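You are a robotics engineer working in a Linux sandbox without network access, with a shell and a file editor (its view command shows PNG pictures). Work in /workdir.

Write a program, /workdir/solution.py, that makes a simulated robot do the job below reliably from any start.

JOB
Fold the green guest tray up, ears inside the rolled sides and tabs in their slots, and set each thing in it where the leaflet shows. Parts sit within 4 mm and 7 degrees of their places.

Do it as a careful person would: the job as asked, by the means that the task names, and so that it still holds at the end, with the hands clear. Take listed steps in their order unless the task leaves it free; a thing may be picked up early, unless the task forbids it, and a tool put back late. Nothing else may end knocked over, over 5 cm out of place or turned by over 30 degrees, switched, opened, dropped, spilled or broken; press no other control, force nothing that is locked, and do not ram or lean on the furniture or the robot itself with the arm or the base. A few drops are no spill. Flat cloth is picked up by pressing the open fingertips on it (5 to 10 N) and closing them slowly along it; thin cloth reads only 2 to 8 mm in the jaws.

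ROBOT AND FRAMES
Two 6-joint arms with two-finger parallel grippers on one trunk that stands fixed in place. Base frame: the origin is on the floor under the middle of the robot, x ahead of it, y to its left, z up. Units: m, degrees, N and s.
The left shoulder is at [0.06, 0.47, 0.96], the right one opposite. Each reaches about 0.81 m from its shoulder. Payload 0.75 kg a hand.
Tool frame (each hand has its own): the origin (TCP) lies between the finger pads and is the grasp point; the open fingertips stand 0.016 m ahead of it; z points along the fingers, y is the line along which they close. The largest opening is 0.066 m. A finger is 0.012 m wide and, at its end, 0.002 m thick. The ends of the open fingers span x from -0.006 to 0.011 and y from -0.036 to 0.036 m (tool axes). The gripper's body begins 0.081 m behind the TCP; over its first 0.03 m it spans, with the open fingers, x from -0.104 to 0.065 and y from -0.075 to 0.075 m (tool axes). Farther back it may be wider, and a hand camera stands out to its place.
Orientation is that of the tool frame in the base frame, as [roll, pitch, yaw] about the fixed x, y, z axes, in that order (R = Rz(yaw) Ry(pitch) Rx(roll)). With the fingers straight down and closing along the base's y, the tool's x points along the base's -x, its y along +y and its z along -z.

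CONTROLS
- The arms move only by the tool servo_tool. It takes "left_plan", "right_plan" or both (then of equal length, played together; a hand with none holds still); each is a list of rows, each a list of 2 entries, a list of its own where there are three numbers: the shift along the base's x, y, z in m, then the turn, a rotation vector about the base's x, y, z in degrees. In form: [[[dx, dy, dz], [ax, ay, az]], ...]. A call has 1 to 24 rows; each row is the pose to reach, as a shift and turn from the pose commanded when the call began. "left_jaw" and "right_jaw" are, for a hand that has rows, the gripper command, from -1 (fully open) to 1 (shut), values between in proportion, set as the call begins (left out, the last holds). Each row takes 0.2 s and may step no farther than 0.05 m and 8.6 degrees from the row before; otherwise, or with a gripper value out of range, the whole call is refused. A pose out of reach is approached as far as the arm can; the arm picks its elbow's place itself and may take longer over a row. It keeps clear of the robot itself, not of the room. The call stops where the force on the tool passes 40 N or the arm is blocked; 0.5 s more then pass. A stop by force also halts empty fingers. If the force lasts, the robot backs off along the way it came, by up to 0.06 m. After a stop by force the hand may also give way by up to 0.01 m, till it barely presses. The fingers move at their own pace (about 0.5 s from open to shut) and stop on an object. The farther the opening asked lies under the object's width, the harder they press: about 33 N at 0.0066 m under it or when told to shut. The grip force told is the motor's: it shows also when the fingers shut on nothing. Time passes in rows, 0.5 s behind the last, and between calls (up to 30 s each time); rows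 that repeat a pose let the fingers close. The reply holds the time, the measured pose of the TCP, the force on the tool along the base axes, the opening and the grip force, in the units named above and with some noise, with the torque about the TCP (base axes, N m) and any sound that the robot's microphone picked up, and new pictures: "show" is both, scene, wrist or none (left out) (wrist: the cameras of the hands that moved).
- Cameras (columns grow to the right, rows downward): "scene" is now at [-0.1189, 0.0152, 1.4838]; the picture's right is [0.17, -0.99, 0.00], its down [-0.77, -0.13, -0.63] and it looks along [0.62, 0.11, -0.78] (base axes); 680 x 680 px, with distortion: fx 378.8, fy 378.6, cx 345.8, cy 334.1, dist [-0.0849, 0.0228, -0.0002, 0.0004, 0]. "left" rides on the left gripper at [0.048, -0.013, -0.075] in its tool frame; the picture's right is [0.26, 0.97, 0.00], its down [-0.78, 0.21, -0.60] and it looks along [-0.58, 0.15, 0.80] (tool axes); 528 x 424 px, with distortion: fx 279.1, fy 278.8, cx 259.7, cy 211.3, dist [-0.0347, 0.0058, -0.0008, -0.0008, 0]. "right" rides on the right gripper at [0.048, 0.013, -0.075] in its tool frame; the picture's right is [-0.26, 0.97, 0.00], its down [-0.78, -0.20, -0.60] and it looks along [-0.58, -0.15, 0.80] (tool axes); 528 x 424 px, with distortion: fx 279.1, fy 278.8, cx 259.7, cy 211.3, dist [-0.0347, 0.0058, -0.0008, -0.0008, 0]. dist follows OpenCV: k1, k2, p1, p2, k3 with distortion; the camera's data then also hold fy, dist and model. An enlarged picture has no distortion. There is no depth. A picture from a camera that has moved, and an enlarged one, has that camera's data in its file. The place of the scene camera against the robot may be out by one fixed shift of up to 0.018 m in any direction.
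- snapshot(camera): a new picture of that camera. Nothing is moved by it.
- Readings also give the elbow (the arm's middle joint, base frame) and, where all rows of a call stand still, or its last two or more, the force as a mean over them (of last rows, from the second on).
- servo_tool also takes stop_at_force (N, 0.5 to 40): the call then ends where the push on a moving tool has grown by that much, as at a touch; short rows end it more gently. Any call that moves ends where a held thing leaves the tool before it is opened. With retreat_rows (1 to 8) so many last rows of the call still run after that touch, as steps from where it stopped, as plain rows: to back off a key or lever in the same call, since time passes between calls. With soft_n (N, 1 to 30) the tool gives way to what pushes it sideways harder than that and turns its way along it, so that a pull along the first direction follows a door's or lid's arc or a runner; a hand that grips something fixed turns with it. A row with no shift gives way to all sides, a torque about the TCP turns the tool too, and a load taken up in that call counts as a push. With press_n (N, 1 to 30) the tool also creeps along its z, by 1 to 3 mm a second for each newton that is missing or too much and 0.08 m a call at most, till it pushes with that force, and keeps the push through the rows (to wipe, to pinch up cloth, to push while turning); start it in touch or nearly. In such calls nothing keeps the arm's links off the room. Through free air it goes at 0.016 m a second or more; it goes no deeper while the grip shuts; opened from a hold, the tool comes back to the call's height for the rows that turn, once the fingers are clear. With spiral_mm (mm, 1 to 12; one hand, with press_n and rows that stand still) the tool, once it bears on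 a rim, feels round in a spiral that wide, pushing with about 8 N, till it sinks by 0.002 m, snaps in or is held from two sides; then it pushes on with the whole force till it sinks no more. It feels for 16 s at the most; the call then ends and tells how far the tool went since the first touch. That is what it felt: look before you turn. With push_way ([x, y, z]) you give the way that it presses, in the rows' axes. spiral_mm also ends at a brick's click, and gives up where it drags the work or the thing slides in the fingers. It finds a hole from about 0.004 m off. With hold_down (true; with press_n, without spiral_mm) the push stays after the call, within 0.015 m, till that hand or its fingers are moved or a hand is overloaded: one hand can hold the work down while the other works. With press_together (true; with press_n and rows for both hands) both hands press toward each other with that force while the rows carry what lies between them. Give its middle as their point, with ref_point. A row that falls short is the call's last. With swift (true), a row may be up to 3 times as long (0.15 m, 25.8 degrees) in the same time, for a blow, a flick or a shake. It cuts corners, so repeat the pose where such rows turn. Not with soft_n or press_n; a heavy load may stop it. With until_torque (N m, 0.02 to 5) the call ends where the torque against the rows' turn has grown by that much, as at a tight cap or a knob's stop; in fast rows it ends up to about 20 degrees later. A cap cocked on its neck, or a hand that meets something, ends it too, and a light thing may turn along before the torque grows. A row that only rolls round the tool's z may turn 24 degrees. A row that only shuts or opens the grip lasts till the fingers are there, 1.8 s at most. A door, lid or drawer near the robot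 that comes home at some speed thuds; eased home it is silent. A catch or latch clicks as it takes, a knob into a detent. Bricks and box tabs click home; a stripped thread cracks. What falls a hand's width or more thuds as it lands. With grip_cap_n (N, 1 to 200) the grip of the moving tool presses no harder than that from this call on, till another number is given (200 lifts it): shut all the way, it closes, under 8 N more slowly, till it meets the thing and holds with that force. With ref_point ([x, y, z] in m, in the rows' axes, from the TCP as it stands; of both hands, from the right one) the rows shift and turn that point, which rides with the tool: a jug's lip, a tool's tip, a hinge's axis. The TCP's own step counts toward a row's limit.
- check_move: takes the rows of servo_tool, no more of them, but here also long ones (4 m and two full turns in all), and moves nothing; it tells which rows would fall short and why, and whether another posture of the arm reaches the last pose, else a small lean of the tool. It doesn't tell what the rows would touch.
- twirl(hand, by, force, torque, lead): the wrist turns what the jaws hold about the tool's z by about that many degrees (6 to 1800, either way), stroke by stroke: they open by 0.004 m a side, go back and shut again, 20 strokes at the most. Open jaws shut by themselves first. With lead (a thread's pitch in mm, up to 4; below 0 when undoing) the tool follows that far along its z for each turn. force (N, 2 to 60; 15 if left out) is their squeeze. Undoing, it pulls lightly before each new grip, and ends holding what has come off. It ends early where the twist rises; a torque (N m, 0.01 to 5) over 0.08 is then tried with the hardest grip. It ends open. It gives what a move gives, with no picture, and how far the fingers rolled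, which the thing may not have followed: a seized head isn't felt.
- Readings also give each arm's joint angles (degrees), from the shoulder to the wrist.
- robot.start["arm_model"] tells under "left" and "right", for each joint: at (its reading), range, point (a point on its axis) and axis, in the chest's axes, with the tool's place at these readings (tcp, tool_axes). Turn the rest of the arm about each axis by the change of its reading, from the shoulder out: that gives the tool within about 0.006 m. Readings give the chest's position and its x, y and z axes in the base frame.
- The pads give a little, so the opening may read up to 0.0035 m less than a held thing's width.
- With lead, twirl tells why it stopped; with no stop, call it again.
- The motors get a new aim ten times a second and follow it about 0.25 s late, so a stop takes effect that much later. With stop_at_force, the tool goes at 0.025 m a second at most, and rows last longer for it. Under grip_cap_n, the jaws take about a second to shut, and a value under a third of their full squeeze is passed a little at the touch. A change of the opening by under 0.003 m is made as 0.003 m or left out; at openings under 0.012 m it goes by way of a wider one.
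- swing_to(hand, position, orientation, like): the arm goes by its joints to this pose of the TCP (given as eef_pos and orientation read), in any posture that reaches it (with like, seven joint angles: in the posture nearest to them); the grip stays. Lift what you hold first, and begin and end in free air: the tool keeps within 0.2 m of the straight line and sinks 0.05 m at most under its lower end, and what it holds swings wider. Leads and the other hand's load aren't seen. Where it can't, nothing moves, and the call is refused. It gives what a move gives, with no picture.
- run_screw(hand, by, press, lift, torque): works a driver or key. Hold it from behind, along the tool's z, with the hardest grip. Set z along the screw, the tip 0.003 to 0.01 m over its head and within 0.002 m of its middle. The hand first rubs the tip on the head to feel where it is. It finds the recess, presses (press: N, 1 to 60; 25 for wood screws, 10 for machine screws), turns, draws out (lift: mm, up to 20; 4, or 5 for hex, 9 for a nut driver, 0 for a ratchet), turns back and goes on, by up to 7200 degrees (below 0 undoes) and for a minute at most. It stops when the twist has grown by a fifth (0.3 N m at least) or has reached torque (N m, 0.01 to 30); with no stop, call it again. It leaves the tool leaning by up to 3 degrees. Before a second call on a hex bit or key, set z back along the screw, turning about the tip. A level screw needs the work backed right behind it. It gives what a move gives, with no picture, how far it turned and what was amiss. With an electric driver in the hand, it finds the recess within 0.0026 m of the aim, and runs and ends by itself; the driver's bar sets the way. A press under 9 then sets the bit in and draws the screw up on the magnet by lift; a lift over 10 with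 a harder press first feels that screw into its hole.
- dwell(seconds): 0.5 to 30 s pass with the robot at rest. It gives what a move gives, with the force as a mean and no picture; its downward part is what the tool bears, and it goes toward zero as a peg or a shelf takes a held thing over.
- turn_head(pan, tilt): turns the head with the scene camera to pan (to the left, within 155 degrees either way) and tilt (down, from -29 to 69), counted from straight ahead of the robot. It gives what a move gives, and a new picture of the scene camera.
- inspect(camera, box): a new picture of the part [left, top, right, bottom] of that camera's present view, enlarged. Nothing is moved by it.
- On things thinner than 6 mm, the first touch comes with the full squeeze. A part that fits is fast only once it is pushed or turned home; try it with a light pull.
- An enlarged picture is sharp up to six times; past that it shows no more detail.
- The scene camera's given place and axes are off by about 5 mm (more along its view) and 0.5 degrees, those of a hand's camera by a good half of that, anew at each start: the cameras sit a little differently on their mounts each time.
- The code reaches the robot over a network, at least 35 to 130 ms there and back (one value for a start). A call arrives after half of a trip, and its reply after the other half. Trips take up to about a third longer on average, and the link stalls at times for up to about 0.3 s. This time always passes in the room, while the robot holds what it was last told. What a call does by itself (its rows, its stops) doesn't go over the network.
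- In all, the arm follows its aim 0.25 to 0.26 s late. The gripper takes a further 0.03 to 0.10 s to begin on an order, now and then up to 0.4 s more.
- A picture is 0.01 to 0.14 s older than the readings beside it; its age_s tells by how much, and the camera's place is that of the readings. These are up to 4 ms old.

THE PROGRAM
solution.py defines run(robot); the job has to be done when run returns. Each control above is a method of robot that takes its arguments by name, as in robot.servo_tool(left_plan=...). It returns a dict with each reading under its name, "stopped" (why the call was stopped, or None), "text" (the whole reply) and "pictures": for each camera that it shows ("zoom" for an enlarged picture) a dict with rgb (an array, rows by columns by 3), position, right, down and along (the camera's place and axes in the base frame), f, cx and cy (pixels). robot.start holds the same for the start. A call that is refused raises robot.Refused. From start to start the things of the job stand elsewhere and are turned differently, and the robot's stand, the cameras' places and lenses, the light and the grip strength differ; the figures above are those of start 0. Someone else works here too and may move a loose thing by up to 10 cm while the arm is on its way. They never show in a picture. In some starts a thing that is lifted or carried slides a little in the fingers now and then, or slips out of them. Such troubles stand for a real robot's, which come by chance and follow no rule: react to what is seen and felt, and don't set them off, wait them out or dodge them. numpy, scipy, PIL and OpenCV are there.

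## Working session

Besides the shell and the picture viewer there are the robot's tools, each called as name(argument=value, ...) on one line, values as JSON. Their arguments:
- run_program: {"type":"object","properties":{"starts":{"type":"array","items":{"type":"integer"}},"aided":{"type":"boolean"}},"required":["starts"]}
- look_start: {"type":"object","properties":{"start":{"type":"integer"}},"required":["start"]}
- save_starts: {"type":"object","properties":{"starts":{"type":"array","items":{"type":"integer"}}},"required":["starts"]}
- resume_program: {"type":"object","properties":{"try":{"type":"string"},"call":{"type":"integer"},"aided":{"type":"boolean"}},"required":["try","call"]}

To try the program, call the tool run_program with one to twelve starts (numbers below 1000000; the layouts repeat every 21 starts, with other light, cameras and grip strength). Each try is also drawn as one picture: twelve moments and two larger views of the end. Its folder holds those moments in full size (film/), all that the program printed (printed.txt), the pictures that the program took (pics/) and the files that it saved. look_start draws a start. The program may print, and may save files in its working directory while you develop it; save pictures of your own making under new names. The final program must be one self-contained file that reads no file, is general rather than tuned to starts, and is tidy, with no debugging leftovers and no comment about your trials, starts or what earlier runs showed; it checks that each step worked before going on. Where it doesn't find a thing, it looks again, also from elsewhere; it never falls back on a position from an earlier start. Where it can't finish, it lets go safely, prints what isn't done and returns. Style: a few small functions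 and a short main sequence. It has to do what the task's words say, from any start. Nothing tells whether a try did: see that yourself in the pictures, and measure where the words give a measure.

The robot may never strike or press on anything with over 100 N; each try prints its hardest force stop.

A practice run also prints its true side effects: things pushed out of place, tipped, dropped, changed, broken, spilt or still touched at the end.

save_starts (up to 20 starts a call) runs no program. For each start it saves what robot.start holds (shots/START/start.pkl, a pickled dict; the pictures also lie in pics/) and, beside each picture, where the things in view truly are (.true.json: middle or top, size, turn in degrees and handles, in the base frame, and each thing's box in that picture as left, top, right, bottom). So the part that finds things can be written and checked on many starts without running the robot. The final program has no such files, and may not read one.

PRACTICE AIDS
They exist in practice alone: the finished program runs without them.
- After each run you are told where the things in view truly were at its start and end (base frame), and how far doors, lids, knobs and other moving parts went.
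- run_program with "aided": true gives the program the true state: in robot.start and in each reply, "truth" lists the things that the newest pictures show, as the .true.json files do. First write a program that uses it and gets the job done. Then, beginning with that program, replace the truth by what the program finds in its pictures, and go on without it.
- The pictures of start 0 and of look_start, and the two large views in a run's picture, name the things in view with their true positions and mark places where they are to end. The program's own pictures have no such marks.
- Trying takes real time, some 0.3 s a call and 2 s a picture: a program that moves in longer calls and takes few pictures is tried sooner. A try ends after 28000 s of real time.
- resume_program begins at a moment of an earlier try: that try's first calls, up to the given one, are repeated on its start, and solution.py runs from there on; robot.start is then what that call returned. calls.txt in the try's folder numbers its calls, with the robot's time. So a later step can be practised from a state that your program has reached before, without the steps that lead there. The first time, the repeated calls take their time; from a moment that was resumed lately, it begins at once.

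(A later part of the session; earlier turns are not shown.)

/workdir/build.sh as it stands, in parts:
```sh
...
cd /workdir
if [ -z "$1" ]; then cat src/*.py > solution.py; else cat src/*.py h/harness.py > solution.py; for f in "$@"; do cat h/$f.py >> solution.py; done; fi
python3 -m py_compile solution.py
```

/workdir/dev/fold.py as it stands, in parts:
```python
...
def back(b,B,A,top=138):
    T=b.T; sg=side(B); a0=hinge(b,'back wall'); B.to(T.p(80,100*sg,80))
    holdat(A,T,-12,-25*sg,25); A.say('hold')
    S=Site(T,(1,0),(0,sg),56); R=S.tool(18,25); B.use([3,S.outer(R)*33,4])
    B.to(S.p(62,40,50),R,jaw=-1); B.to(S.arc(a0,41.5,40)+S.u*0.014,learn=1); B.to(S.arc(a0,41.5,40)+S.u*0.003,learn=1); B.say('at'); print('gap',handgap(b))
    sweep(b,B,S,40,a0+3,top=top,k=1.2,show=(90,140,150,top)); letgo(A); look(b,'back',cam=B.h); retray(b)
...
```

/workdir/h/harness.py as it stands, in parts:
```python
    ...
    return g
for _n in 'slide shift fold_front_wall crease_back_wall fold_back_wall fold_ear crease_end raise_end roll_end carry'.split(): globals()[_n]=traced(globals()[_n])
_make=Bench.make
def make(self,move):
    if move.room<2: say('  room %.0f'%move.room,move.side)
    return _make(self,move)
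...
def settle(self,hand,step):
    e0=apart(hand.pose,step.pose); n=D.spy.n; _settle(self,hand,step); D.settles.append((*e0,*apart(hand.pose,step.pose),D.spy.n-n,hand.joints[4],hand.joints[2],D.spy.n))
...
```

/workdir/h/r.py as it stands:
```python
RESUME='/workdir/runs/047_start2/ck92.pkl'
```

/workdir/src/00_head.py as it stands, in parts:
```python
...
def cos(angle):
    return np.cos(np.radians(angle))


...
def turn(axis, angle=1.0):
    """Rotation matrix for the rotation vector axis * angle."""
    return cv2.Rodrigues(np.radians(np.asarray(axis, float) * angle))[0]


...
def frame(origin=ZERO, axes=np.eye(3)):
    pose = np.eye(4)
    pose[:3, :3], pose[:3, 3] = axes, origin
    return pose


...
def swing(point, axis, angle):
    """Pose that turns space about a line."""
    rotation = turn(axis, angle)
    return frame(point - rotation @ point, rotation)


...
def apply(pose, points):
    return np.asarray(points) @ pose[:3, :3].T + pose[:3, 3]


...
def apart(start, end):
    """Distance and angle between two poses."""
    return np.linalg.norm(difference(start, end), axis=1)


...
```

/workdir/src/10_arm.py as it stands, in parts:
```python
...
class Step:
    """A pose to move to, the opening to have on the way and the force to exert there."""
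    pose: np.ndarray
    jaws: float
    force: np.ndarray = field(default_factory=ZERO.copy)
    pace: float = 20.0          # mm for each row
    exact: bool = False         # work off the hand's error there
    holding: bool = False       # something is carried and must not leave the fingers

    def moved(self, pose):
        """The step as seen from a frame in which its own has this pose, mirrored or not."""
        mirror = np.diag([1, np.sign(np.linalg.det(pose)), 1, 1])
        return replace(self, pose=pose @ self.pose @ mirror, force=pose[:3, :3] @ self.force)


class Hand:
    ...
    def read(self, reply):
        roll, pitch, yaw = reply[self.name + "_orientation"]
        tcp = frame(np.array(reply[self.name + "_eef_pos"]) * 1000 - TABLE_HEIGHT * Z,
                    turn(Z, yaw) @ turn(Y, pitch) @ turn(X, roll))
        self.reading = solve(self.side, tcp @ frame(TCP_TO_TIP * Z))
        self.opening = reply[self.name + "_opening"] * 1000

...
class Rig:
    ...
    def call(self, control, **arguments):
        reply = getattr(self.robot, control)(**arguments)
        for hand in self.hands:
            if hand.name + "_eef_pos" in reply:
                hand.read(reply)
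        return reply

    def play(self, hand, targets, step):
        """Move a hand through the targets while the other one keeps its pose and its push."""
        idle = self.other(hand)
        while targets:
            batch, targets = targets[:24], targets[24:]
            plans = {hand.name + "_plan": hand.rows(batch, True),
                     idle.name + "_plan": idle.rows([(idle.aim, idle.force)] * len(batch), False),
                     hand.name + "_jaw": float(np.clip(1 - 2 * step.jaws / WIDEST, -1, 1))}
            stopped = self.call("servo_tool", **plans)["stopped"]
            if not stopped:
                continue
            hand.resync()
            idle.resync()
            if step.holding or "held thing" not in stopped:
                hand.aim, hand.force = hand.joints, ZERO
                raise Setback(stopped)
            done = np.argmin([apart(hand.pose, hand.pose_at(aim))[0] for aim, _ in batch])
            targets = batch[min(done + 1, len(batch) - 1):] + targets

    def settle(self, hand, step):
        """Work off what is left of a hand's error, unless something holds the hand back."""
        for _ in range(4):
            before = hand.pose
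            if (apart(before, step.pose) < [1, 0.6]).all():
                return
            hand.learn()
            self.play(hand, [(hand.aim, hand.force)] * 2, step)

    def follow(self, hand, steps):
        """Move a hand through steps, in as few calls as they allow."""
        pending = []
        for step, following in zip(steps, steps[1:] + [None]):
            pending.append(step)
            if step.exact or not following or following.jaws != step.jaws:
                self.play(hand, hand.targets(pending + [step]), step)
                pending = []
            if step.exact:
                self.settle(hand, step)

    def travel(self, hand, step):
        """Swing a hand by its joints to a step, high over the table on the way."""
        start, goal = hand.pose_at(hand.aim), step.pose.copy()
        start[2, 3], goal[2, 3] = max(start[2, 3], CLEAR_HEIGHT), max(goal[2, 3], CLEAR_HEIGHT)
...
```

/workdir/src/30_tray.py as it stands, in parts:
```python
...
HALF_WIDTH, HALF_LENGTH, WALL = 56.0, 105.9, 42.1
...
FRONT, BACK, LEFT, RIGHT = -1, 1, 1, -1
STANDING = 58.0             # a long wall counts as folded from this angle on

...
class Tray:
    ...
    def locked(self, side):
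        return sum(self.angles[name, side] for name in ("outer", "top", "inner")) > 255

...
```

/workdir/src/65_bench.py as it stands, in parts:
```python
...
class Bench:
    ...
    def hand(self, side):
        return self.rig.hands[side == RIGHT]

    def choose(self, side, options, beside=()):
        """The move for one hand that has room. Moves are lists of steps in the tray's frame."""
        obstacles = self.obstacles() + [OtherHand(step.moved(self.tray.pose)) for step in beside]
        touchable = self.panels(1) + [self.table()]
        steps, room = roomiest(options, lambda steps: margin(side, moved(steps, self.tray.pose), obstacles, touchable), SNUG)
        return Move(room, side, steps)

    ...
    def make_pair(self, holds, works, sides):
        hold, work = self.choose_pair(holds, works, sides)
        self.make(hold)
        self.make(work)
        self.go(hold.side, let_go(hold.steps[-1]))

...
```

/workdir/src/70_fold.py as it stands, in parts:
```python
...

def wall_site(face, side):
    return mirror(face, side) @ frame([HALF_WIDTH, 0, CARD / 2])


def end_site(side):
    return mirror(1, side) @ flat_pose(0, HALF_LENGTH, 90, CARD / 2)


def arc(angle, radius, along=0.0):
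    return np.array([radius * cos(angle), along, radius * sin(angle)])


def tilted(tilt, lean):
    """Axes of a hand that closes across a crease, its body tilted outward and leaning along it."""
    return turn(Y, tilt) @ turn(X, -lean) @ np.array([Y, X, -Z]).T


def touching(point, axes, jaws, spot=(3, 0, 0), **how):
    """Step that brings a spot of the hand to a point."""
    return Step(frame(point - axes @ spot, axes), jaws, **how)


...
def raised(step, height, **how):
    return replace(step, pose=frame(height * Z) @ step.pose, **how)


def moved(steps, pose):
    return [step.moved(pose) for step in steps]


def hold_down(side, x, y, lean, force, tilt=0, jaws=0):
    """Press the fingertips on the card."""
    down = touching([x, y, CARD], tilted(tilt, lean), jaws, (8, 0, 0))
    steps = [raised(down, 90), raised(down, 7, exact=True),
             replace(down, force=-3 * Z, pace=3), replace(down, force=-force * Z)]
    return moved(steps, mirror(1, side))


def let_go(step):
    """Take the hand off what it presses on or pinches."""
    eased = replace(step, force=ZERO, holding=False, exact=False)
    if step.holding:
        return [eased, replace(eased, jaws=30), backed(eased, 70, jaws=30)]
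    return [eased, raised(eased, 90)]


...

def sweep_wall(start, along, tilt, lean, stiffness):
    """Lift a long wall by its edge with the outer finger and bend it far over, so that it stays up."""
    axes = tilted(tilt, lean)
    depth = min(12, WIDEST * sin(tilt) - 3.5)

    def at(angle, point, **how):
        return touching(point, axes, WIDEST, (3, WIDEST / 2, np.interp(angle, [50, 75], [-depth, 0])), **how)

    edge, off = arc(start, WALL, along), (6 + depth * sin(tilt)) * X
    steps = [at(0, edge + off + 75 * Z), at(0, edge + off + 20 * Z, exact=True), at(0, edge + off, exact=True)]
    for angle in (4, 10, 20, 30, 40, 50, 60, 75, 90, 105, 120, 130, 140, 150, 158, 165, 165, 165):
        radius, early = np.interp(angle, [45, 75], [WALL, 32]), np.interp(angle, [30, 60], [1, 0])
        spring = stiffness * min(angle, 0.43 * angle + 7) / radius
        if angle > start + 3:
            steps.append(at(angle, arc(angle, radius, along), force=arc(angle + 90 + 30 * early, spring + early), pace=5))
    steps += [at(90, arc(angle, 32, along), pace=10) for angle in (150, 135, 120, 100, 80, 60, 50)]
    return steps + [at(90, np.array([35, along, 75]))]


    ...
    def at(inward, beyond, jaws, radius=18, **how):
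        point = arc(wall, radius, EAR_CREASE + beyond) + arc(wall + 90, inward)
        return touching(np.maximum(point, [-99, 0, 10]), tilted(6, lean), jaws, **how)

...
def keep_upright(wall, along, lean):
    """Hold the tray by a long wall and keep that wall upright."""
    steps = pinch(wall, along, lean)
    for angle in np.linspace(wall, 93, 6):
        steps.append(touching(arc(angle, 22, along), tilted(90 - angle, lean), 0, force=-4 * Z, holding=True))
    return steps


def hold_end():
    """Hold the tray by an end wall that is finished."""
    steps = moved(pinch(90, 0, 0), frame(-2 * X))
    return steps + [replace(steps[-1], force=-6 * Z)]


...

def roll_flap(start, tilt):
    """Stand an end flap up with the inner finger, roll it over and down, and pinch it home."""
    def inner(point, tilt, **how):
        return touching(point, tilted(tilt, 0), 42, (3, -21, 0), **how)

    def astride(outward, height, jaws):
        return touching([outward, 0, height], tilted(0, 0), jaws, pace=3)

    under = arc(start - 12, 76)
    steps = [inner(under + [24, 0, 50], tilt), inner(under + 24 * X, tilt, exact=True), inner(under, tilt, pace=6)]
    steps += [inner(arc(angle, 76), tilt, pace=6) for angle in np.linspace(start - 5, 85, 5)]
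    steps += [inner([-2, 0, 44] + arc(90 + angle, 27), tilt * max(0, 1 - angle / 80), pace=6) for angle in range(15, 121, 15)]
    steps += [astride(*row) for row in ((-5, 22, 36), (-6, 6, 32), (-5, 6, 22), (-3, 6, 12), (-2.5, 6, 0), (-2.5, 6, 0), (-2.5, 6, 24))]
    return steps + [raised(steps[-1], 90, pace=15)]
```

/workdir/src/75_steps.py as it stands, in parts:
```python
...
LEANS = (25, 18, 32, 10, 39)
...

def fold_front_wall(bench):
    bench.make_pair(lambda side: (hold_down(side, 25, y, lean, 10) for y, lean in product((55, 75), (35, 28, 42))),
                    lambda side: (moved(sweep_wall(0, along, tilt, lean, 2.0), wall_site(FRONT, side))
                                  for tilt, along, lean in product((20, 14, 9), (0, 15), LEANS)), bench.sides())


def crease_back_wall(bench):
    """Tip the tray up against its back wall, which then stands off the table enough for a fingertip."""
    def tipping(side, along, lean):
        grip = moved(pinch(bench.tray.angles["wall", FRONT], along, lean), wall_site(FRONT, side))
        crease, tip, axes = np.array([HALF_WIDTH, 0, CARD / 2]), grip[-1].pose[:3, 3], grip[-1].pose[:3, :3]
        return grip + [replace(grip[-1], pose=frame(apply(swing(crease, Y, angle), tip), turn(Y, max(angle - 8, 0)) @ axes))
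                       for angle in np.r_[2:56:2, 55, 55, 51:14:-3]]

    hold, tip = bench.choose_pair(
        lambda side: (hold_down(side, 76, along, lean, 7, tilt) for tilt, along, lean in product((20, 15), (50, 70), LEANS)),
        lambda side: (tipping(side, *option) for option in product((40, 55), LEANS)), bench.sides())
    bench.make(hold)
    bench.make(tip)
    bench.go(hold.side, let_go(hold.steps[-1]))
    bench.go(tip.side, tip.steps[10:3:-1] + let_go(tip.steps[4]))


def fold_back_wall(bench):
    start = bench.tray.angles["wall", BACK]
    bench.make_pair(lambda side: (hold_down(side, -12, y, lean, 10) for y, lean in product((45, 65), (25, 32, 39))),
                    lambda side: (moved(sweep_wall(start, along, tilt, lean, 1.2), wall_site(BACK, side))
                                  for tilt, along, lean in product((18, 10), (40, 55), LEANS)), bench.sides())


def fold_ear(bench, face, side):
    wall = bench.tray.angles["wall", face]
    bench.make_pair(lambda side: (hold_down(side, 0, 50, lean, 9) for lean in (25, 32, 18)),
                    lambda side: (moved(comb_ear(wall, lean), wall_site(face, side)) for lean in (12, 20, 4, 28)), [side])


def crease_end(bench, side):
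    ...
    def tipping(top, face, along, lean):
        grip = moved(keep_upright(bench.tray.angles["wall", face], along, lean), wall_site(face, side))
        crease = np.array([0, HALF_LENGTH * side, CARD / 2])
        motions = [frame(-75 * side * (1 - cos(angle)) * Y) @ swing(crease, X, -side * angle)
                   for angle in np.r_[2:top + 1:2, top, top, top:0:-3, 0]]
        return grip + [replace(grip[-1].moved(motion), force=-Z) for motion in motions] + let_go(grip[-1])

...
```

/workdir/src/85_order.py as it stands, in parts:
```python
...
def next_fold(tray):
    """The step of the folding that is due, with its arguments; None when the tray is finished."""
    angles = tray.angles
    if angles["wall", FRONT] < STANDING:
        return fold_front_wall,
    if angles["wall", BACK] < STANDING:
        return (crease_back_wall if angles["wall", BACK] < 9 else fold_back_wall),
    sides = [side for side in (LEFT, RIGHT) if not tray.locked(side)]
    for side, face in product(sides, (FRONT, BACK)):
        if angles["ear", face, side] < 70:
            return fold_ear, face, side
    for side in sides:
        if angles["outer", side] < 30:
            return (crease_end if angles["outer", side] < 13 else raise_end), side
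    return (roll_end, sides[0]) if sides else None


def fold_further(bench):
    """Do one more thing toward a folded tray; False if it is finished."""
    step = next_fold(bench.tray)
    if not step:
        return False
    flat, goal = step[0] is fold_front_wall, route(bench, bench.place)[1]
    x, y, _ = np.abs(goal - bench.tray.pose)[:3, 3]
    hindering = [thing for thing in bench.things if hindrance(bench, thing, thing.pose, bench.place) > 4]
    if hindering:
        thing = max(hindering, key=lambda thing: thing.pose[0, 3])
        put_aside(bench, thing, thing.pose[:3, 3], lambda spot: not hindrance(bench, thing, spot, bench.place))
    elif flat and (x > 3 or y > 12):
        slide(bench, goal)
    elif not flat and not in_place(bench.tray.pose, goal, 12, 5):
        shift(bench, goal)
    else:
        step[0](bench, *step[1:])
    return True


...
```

resume_program(try="047_start2", call=92, aided=true)

```text
start 2: the program ran to its end; ended at 214 s after 45 calls; force stops 0; side effects: guest is still touched; guest front is still touched; picture: runs/055_start2/film.png
truly, at the start (base frame, m): green guest tray middle [0.465, -0.042, 0.741], turned -83.0 degrees; mouthwash middle [0.572, -0.307, 0.776], turned 107.0 degrees; hand lotion middle [0.568, 0.231, 0.776], turned -153.0 degrees; guest soap middle [0.426, 0.232, 0.751], turned 4.0 degrees; cotton pad box middle [0.477, -0.285, 0.752], turned 148.0 degrees; lip balm tin middle [0.505, 0.22, 0.75], turned -16.0 degrees; green guest tray left front ear middle [0.374, 0.075, 0.741], turned to -0.0 degrees (shut 90.0, open 0.0); green guest tray left wall top middle [0.446, 0.107, 0.741], turned to -0.0 degrees (shut 90.0, open 0.0); green guest tray left inner wall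 middle [0.443, 0.13, 0.741], turned to -0.0 degrees (shut 90.0, open 0.0); green guest tray left outer wall middle [0.449, 0.084, 0.741], turned to 0.0 degrees (shut 90.0, open 0.0); green guest tray right front ear middle [0.406, -0.178, 0.741], turned to 0.0 degrees (shut 90.0, open 0.0); green guest tray front wall middle [0.388, -0.052, 0.741], turned to -0.0 degrees (shut 90.0, open 0.0); green guest tray left back ear middle [0.523, 0.094, 0.741], turned to 0.0 degrees (shut 90.0, open 0.0); green guest tray right outer wall middle [0.481, -0.168, 0.741], turned to 0.0 degrees (shut 90.0, open 0.0); green guest tray right wall top middle [0.484, -0.191, 0.741], turned to -0.0 degrees (shut 90.0, open 0.0); green guest tray right inner wall middle [0.487, -0.214, 0.741], turned to -0.0 degrees (shut 90.0, open 0.0)
truly, at the end (base frame, m): green guest tray middle [0.44, 0.002, 0.741], turned -85.0 degrees; mouthwash middle [0.572, -0.307, 0.776], turned 107.0 degrees; hand lotion middle [0.568, 0.231, 0.776], turned -153.0 degrees; guest soap middle [0.426, 0.232, 0.751], turned 4.0 degrees; cotton pad box middle [0.477, -0.285, 0.752], turned 148.0 degrees; green guest tray front wall middle [0.38, -0.003, 0.762], turned to 78.4 degrees (shut 90.0, open 0.0); green guest tray right outer wall middle [0.45, -0.125, 0.741], turned to 0.0 degrees (shut 90.0, open 0.0); green guest tray back wall middle [0.517, 0.008, 0.741], turned to 1.3 degrees (shut 90.0, open 0.0); green guest tray right back ear middle [0.525, -0.119, 0.741], turned to 0.1 degrees (shut 90.0, open 0.0); green guest tray right wall top middle [0.452, -0.148, 0.741], turned to -0.0 degrees (shut 90.0, open 0.0); green guest tray right front ear middle [0.39, -0.13, 0.76], turned to 0.0 degrees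 (shut 90.0, open 0.0); green guest tray right inner wall middle [0.454, -0.171, 0.741], turned to -0.0 degrees (shut 90.0, open 0.0); green guest tray left front ear middle [0.37, 0.124, 0.76], turned to 0.0 degrees (shut 90.0, open 0.0); green guest tray left outer wall middle [0.43, 0.128, 0.741], turned to 0.5 degrees (shut 90.0, open 0.0); green guest tray left wall top middle [0.428, 0.151, 0.741], turned to 0.0 degrees (shut 90.0, open 0.0); green guest tray left inner wall middle [0.426, 0.174, 0.742], turned to 0.0 degrees (shut 90.0, open 0.0)
truly, parts that move: green guest tray left front ear turns from 90 (shut) to 0 (open) degrees: -0 at the start, -0 to -0 on the way, 0 at the end; green guest tray left wall top turns from 90 (shut) to 0 (open) degrees: -0 at the start, -0 to -0 on the way, 0 at the end; green guest tray left inner wall turns from 90 (shut) to 0 (open) degrees: -0 at the start, -0 to -0 on the way, 0 at the end; green guest tray left outer wall turns from 90 (shut) to 0 (open) degrees: 0 at the start, 0 to 0.5 on the way, 0.5 at the end; green guest tray right front ear turns from 90 (shut) to 0 (open) degrees: 0 at the start, 0 to 0 on the way, 0 at the end; green guest tray front wall turns from 90 (shut) to 0 (open) degrees: -0 at the start, -0 to 78.4 on the way, 78.4 at the end; green guest tray left back ear turns from 90 (shut) to 0 (open) degrees: 0 at the start, 0 to 0 on the way, 0 at the end; green guest tray right outer wall turns from 90 (shut) to 0 (open) degrees: 0 at the start, 0 to 0.1 on the way, 0 at the end
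95|0 tray (436.1 3.4 7.6) 0 0 0 0 0 0 0 0 0 0 -0 -0
1 [[  0.1   0.9   0.3 -73.9]
 [  0.9   0.   -0.4  -7.8]
 [ -0.4   0.3  -0.9  78.1]
 [  0.    0.    0.    1. ]] [[  0.   -1.    0.   25. ]
 [ -0.8   0.    0.6 -48.4]
 [ -0.6   0.   -0.8   6.2]
 [  0.    0.    0.    1. ]]
109|202 0 want [17.9 -7.8  2.3] is [18.5 -8.6  2.4] j 66/66 tray (0.0 0.0 0.0) tilt 0 0 0 0 0 0 0 0 0 0 0 -0 -0
112|203 1 want [ 7.7 -7.8  5.2] is [ 7.6 -7.   5.2] j 66/66 tray (0.0 0.0 0.0) tilt 0 0 0 0 0 0 0 0 0 0 0 -0 -0
115|204 2 want [ 7.2 -7.8  9.6] is [ 7.9 -7.8  9.6] j 66/66 tray (0.0 0.0 0.0) tilt 0 5 0 0 0 0 0 0 0 0 0 -0 -0
118|206 3 want [ 5.3 -7.8 16.7] is [ 7.8 -8.1 15.4] j 66/66 tray (0.0 0.0 0.0) tilt 0 11 0 0 0 0 0 0 0 0 0 -0 -0
121|207 4 want [ 2.2 -7.8 23.3] is [ 6.9 -7.5 20.2] j 66/66 tray (0.0 0.0 -1.0) tilt 1 14 1 0 0 0 0 0 0 0 0 -0 -0
124|209 5 want [-2.  -7.8 29.3] is [ 5.8 -7.3 24.6] j 66/66 tray (1.0 -0.1 -1.0) tilt 2 17 2 0 0 0 0 0 0 0 0 -0 -0
127|210 6 want [-8.3 -7.8 33.2] is [ 3.3 -8.9 27.7] j 66/66 tray (1.9 -1.2 -1.0) tilt 2 22 2 0 0 0 0 0 0 0 0 -0 -0
130|211 7 want [-14.3  -5.8  38.4] is [-5.8 -8.3 36.5] j 66/66 tray (4.7 -2.6 -2.0) tilt 0 42 1 0 0 0 0 0 0 0 0 -0 -0
133|213 8 want [-22.3  -2.7  43.4] is [-20.9  -4.8  45.3] j 66/66 tray (5.8 -1.7 -2.0) tilt 0 66 1 0 0 0 0 0 0 0 0 -0 -0
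136|214 9 want [-30.6  -2.7  44.5] is [-29.7  -3.2  46.5] j 66/66 tray (5.8 -1.7 -2.0) tilt 0 78 1 0 0 0 0 0 0 0 0 -0 -0
```

View /workdir/runs/055_start2/wall.png

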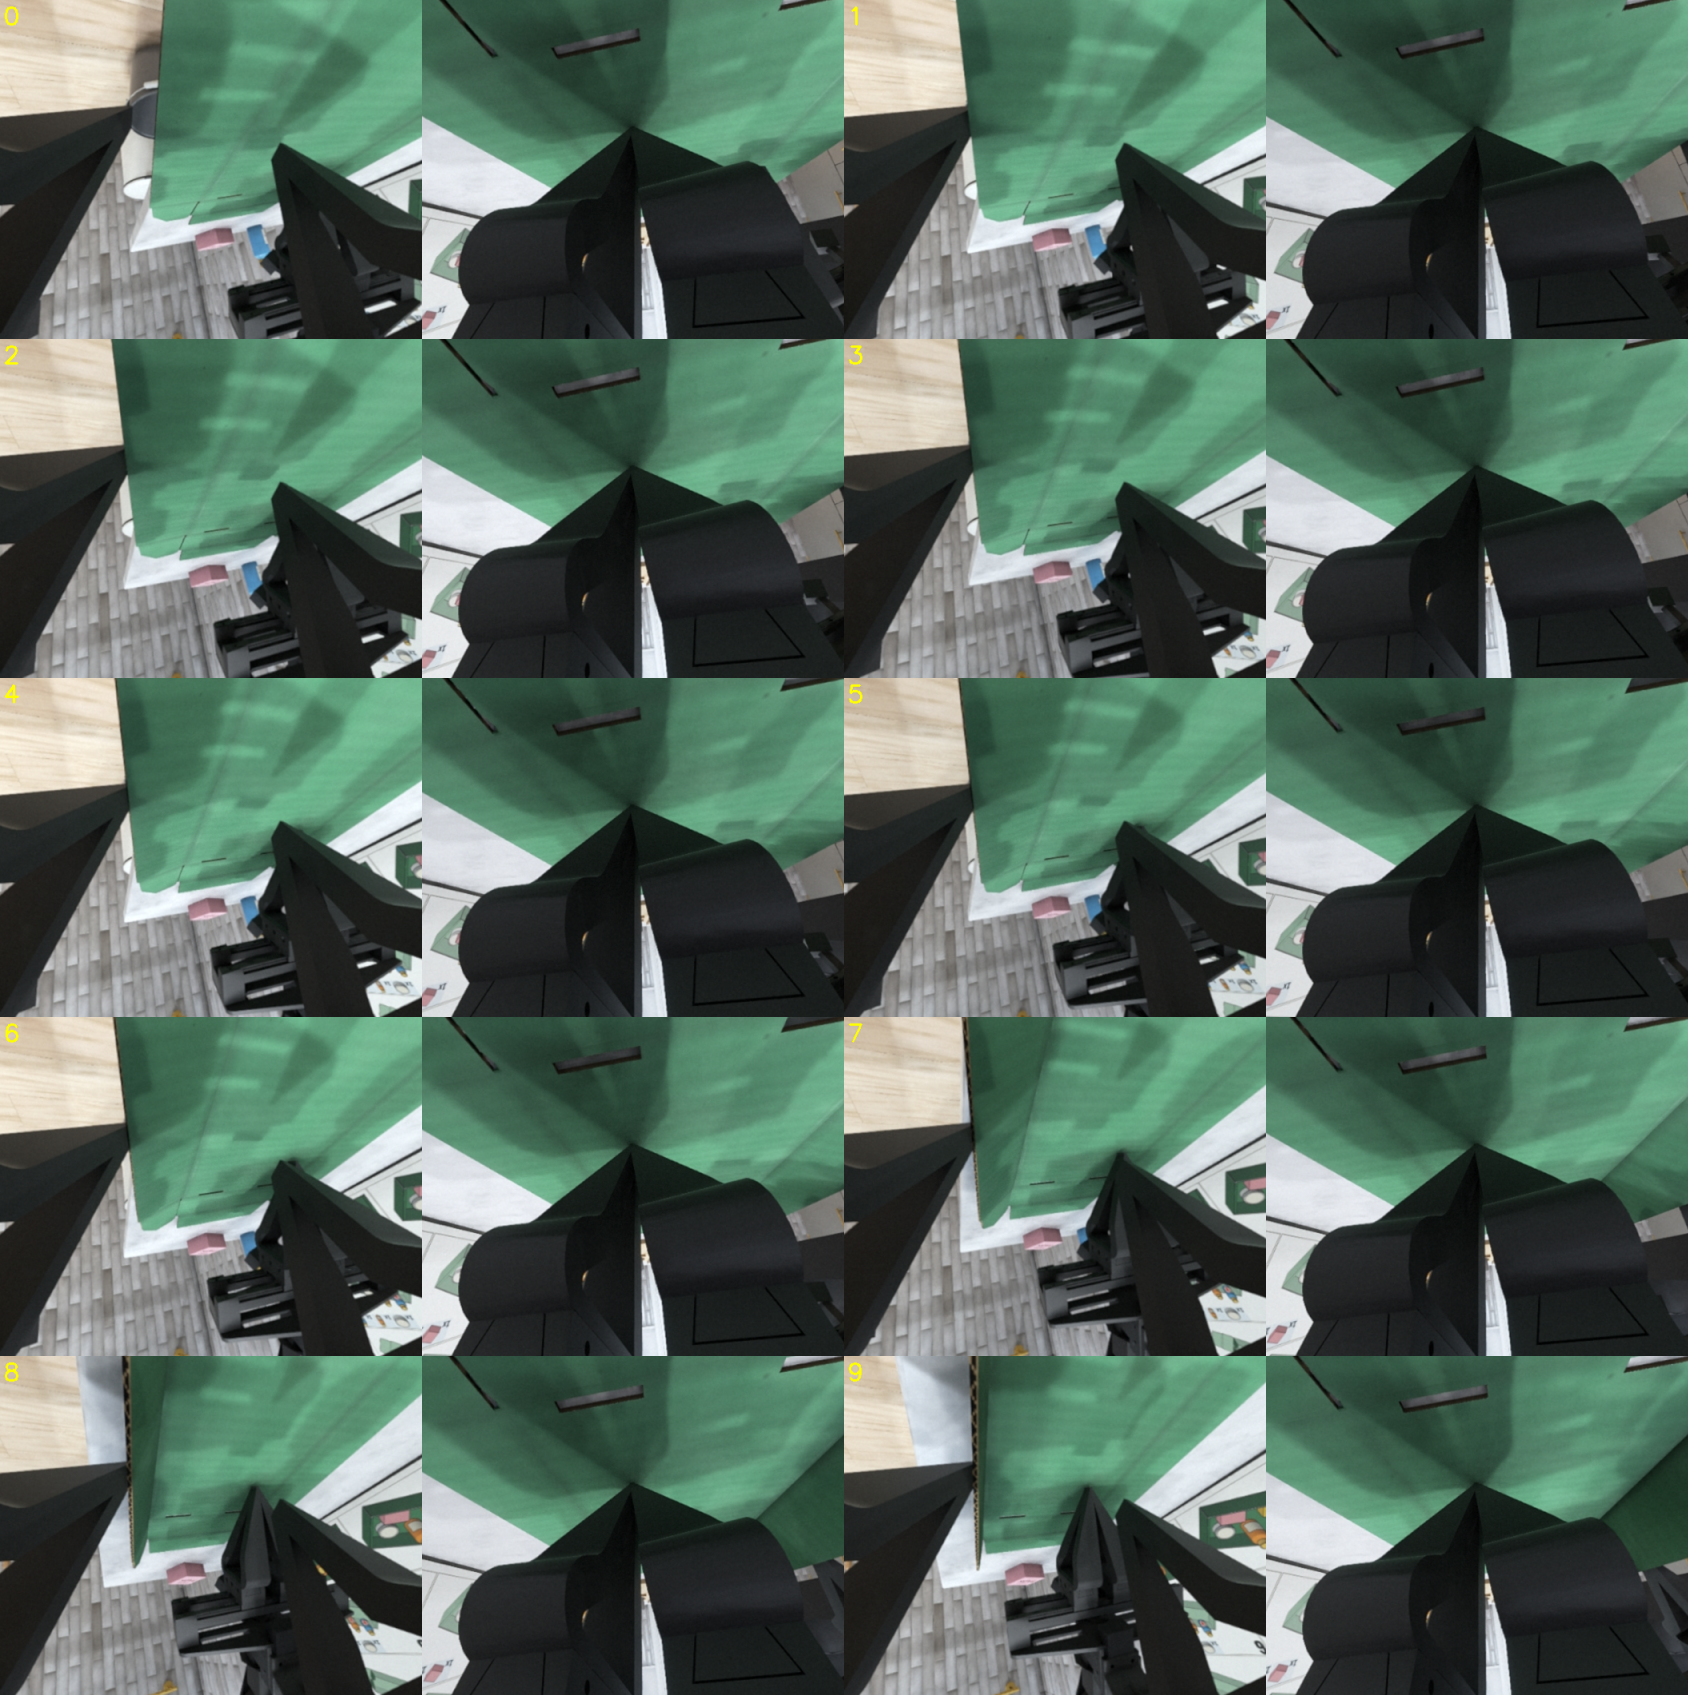

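```bash
cd /workdir && python3 - <<'E'
def sub(p,a,b):
    s=open(p).read(); assert a in s,(p,a); open(p,'w').write(s.replace(a,b))
def cut(p,a,b,new):
    s=open(p).read(); i=s.index(a); j=s.index(b,i+1) if b else len(s); open(p,'w').write(s[:i]+new+s[j:])
p='src/10_arm.py'
sub(p,'''    holding: bool = False       # something is carried and must not leave the fingers
''','''    holding: bool = False       # something is carried and must not leave the fingers
    squeeze: float = 200.0      # the most that the fingers may press
    wait: float = 0.0           # seconds to stay there
''')
sub(p,'''self.call("servo_tool", **plans)["stopped"]''','''self.call("servo_tool", grip_cap_n=step.squeeze, **plans)["stopped"]''')
sub(p,'''            if step.exact or not following or following.jaws != step.jaws:''','''            if step.exact or step.wait or not following or following.jaws != step.jaws:''')
sub(p,'''                self.settle(hand, step)

    def travel''','''                self.settle(hand, step)
            if step.wait:
                self.call("dwell", seconds=step.wait)

    def travel''')
sub(p,'''        """Work off what is left of a hand's error, unless something holds the hand back."""
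        for _ in range(4):
            before = hand.pose
            if (apart(before, step.pose) < [1, 0.6]).all():''','''        """Work off what is left of a hand's error in free air."""
        for _ in range(3):
            if (apart(hand.pose, step.pose) < [1, 0.6]).all():''')
p='src/70_fold.py'
sub(p,'''def wall_site(''','''SET_TIME = 8.0              # a crease that is held bent this long springs back less
WALL_TORQUE = 125.0         # N mm at which the crease of a long wall gives


def wall_site(''')
sub(p,"def sweep_wall(start, along, tilt, lean, stiffness):","def sweep_wall(start, along, tilt, lean):")
cut(p,"    for angle in (4, 10,","    return steps + [at(90, np.array","""    for angle in (4, 10, 20, 30, 40, 50, 60, 75, 90, 105, 120, 130, 135 if start < STANDING else 142):
        radius, early = np.interp(angle, [45, 75], [WALL, 32]), np.interp(angle, [30, 60], [1, 0])
        spring = WALL_TORQUE * min((angle - start) / (0.75 * start + 12), 1) / radius
        if angle > start + 3:
            steps.append(at(angle, arc(angle, radius, along), force=arc(angle + 90 + 30 * early, spring + early), pace=5))
    steps[-1].wait = SET_TIME
    steps += [at(90, arc(angle, 32, along), pace=10) for angle in (120, 100, 80, 60, 50)]
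""")
sub(p,"force=-4 * Z, holding=True))","force=-7 * Z, holding=True))")
cut(p,"def hold_end():","def roll_flap(","")
cut(p,"    def astride(outward, height, jaws):",None,'''    def astride(outward, height, jaws, **how):
        return touching([outward, 0, height], tilted(0, 0), jaws, pace=3, **how)

    under = arc(start - 12, 76)
    steps = [inner(under + [26, 0, 60], tilt), inner(under + 26 * X, tilt, exact=True), inner(under, tilt, pace=6)]
    steps += [inner(arc(angle, 76), tilt, pace=6) for angle in np.linspace(start - 5, 85, 6)]
    steps += [inner([-2, 0, 44] + arc(90 + angle, 27), tilt * max(0, 1 - angle / 80), pace=6) for angle in range(15, 121, 15)]
    steps += [astride(-5, 22, 36), astride(-6, 6, 32), astride(-4, 6, 22), astride(-2.5, 6, 0, squeeze=4, wait=2), astride(-2.5, 6, 30)]
    return steps + [raised(steps[-1], 90, pace=15)]


''')
p='src/75_steps.py'
cut(p,"def fold_front_wall(","def crease_back_wall(",'''def fold_wall(bench, face):
    start = bench.tray.angles["wall", face]
    bench.make_pair(lambda side: (hold_down(side, -4 * face, y, lean, 10) for y, lean in product((55, 75), (32, 25, 39))),
                    lambda side: (moved(sweep_wall(start, along, tilt, lean), wall_site(face, side))
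                                  for tilt, along, lean in product((19, 14, 9), (10, 30, 50), LEANS)), bench.sides())


''')
cut(p,"def fold_back_wall(","def fold_ear(","")
sub(p,'''        return grip + [replace(grip[-1], pose=frame(apply(swing(crease, Y, angle), tip), turn(Y, max(angle - 8, 0)) @ axes))
                       for angle in np.r_[2:56:2, 55, 55, 51:14:-3]]''','''        return grip + [replace(grip[-1], pose=frame(apply(swing(crease, Y, angle), tip), turn(Y, max(angle - 8, 0)) @ axes),
                               wait=SET_TIME * (angle == 55)) for angle in np.r_[2:56:2, 55, 51:14:-3]]''')
cut(p,'''        motions = [frame(-75''',None,'''        path = [replace(grip[-1].moved(frame(-75 * side * (1 - cos(angle)) * Y) @ swing(crease, X, -side * angle)),
                        force=-Z, wait=SET_TIME * (angle == top)) for angle in np.r_[2:top + 1:2, top - 3:0:-3, 0]]
        return grip + path + let_go(grip[-1])

    bench.make(bench.choose(side, (tipping(*way) for way in product((70, 62, 54), (FRONT, BACK), (0, 20, 45), (0, 8, -10, 16)))))


def roll_end(bench, side):
    angles = bench.tray.angles
    faces = sorted((FRONT, BACK), key=lambda face: angles["wall", face])
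    bench.make_pair(lambda side: (moved(keep_upright(angles["wall", face], 55, lean), wall_site(face, side))
                                  for face, lean in product(faces, (22, 14, 30, 6))),
                    lambda side: (moved(roll_flap(angles["outer", side], tilt), end_site(side)) for tilt in (16, 10)), [side])


''')
p='src/85_order.py'
cut(p,'''    if angles["wall", FRONT] < STANDING:
        return fold_front''','''def fold_further''','''    if angles["wall", FRONT] > STANDING and angles["wall", BACK] < 9:
        return crease_back_wall,
    for face, least in ((FRONT, STANDING), (BACK, UPRIGHT), (FRONT, UPRIGHT)):
        if angles["wall", face] < least and max(angles["ear", face, LEFT], angles["ear", face, RIGHT]) < 20:
            return fold_wall, face
    sides = [side for side in (LEFT, RIGHT) if not tray.locked(side)]
    for side, face in product(sides, (FRONT, BACK)):
        if angles["ear", face, side] < 70:
            return fold_ear, face, side
    for side in sides:
        if angles["outer", side] < 22:
            return crease_end, side
    return (roll_end, sides[0]) if sides else None


''')
sub(p,"flat, goal = step[0] is fold_front_wall, route",'flat, goal = bench.tray.angles["wall", FRONT] < STANDING, route')
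sub('src/30_tray.py','''STANDING = 58.0             # a long wall counts as folded from this angle on''','''STANDING = 58.0             # from this angle on a long wall can be gripped
UPRIGHT = 83.0              # from this angle on its ears lie low enough for an end to roll over them''')
sub('h/harness.py',"fold_front_wall crease_back_wall fold_back_wall fold_ear crease_end raise_end roll_end","fold_wall crease_back_wall fold_ear crease_end roll_end")
E
printf "RESUME=None\nUNTIL='zzz'\n" > h/r.py; ./build.sh aided r
```

```text
(no output)
```

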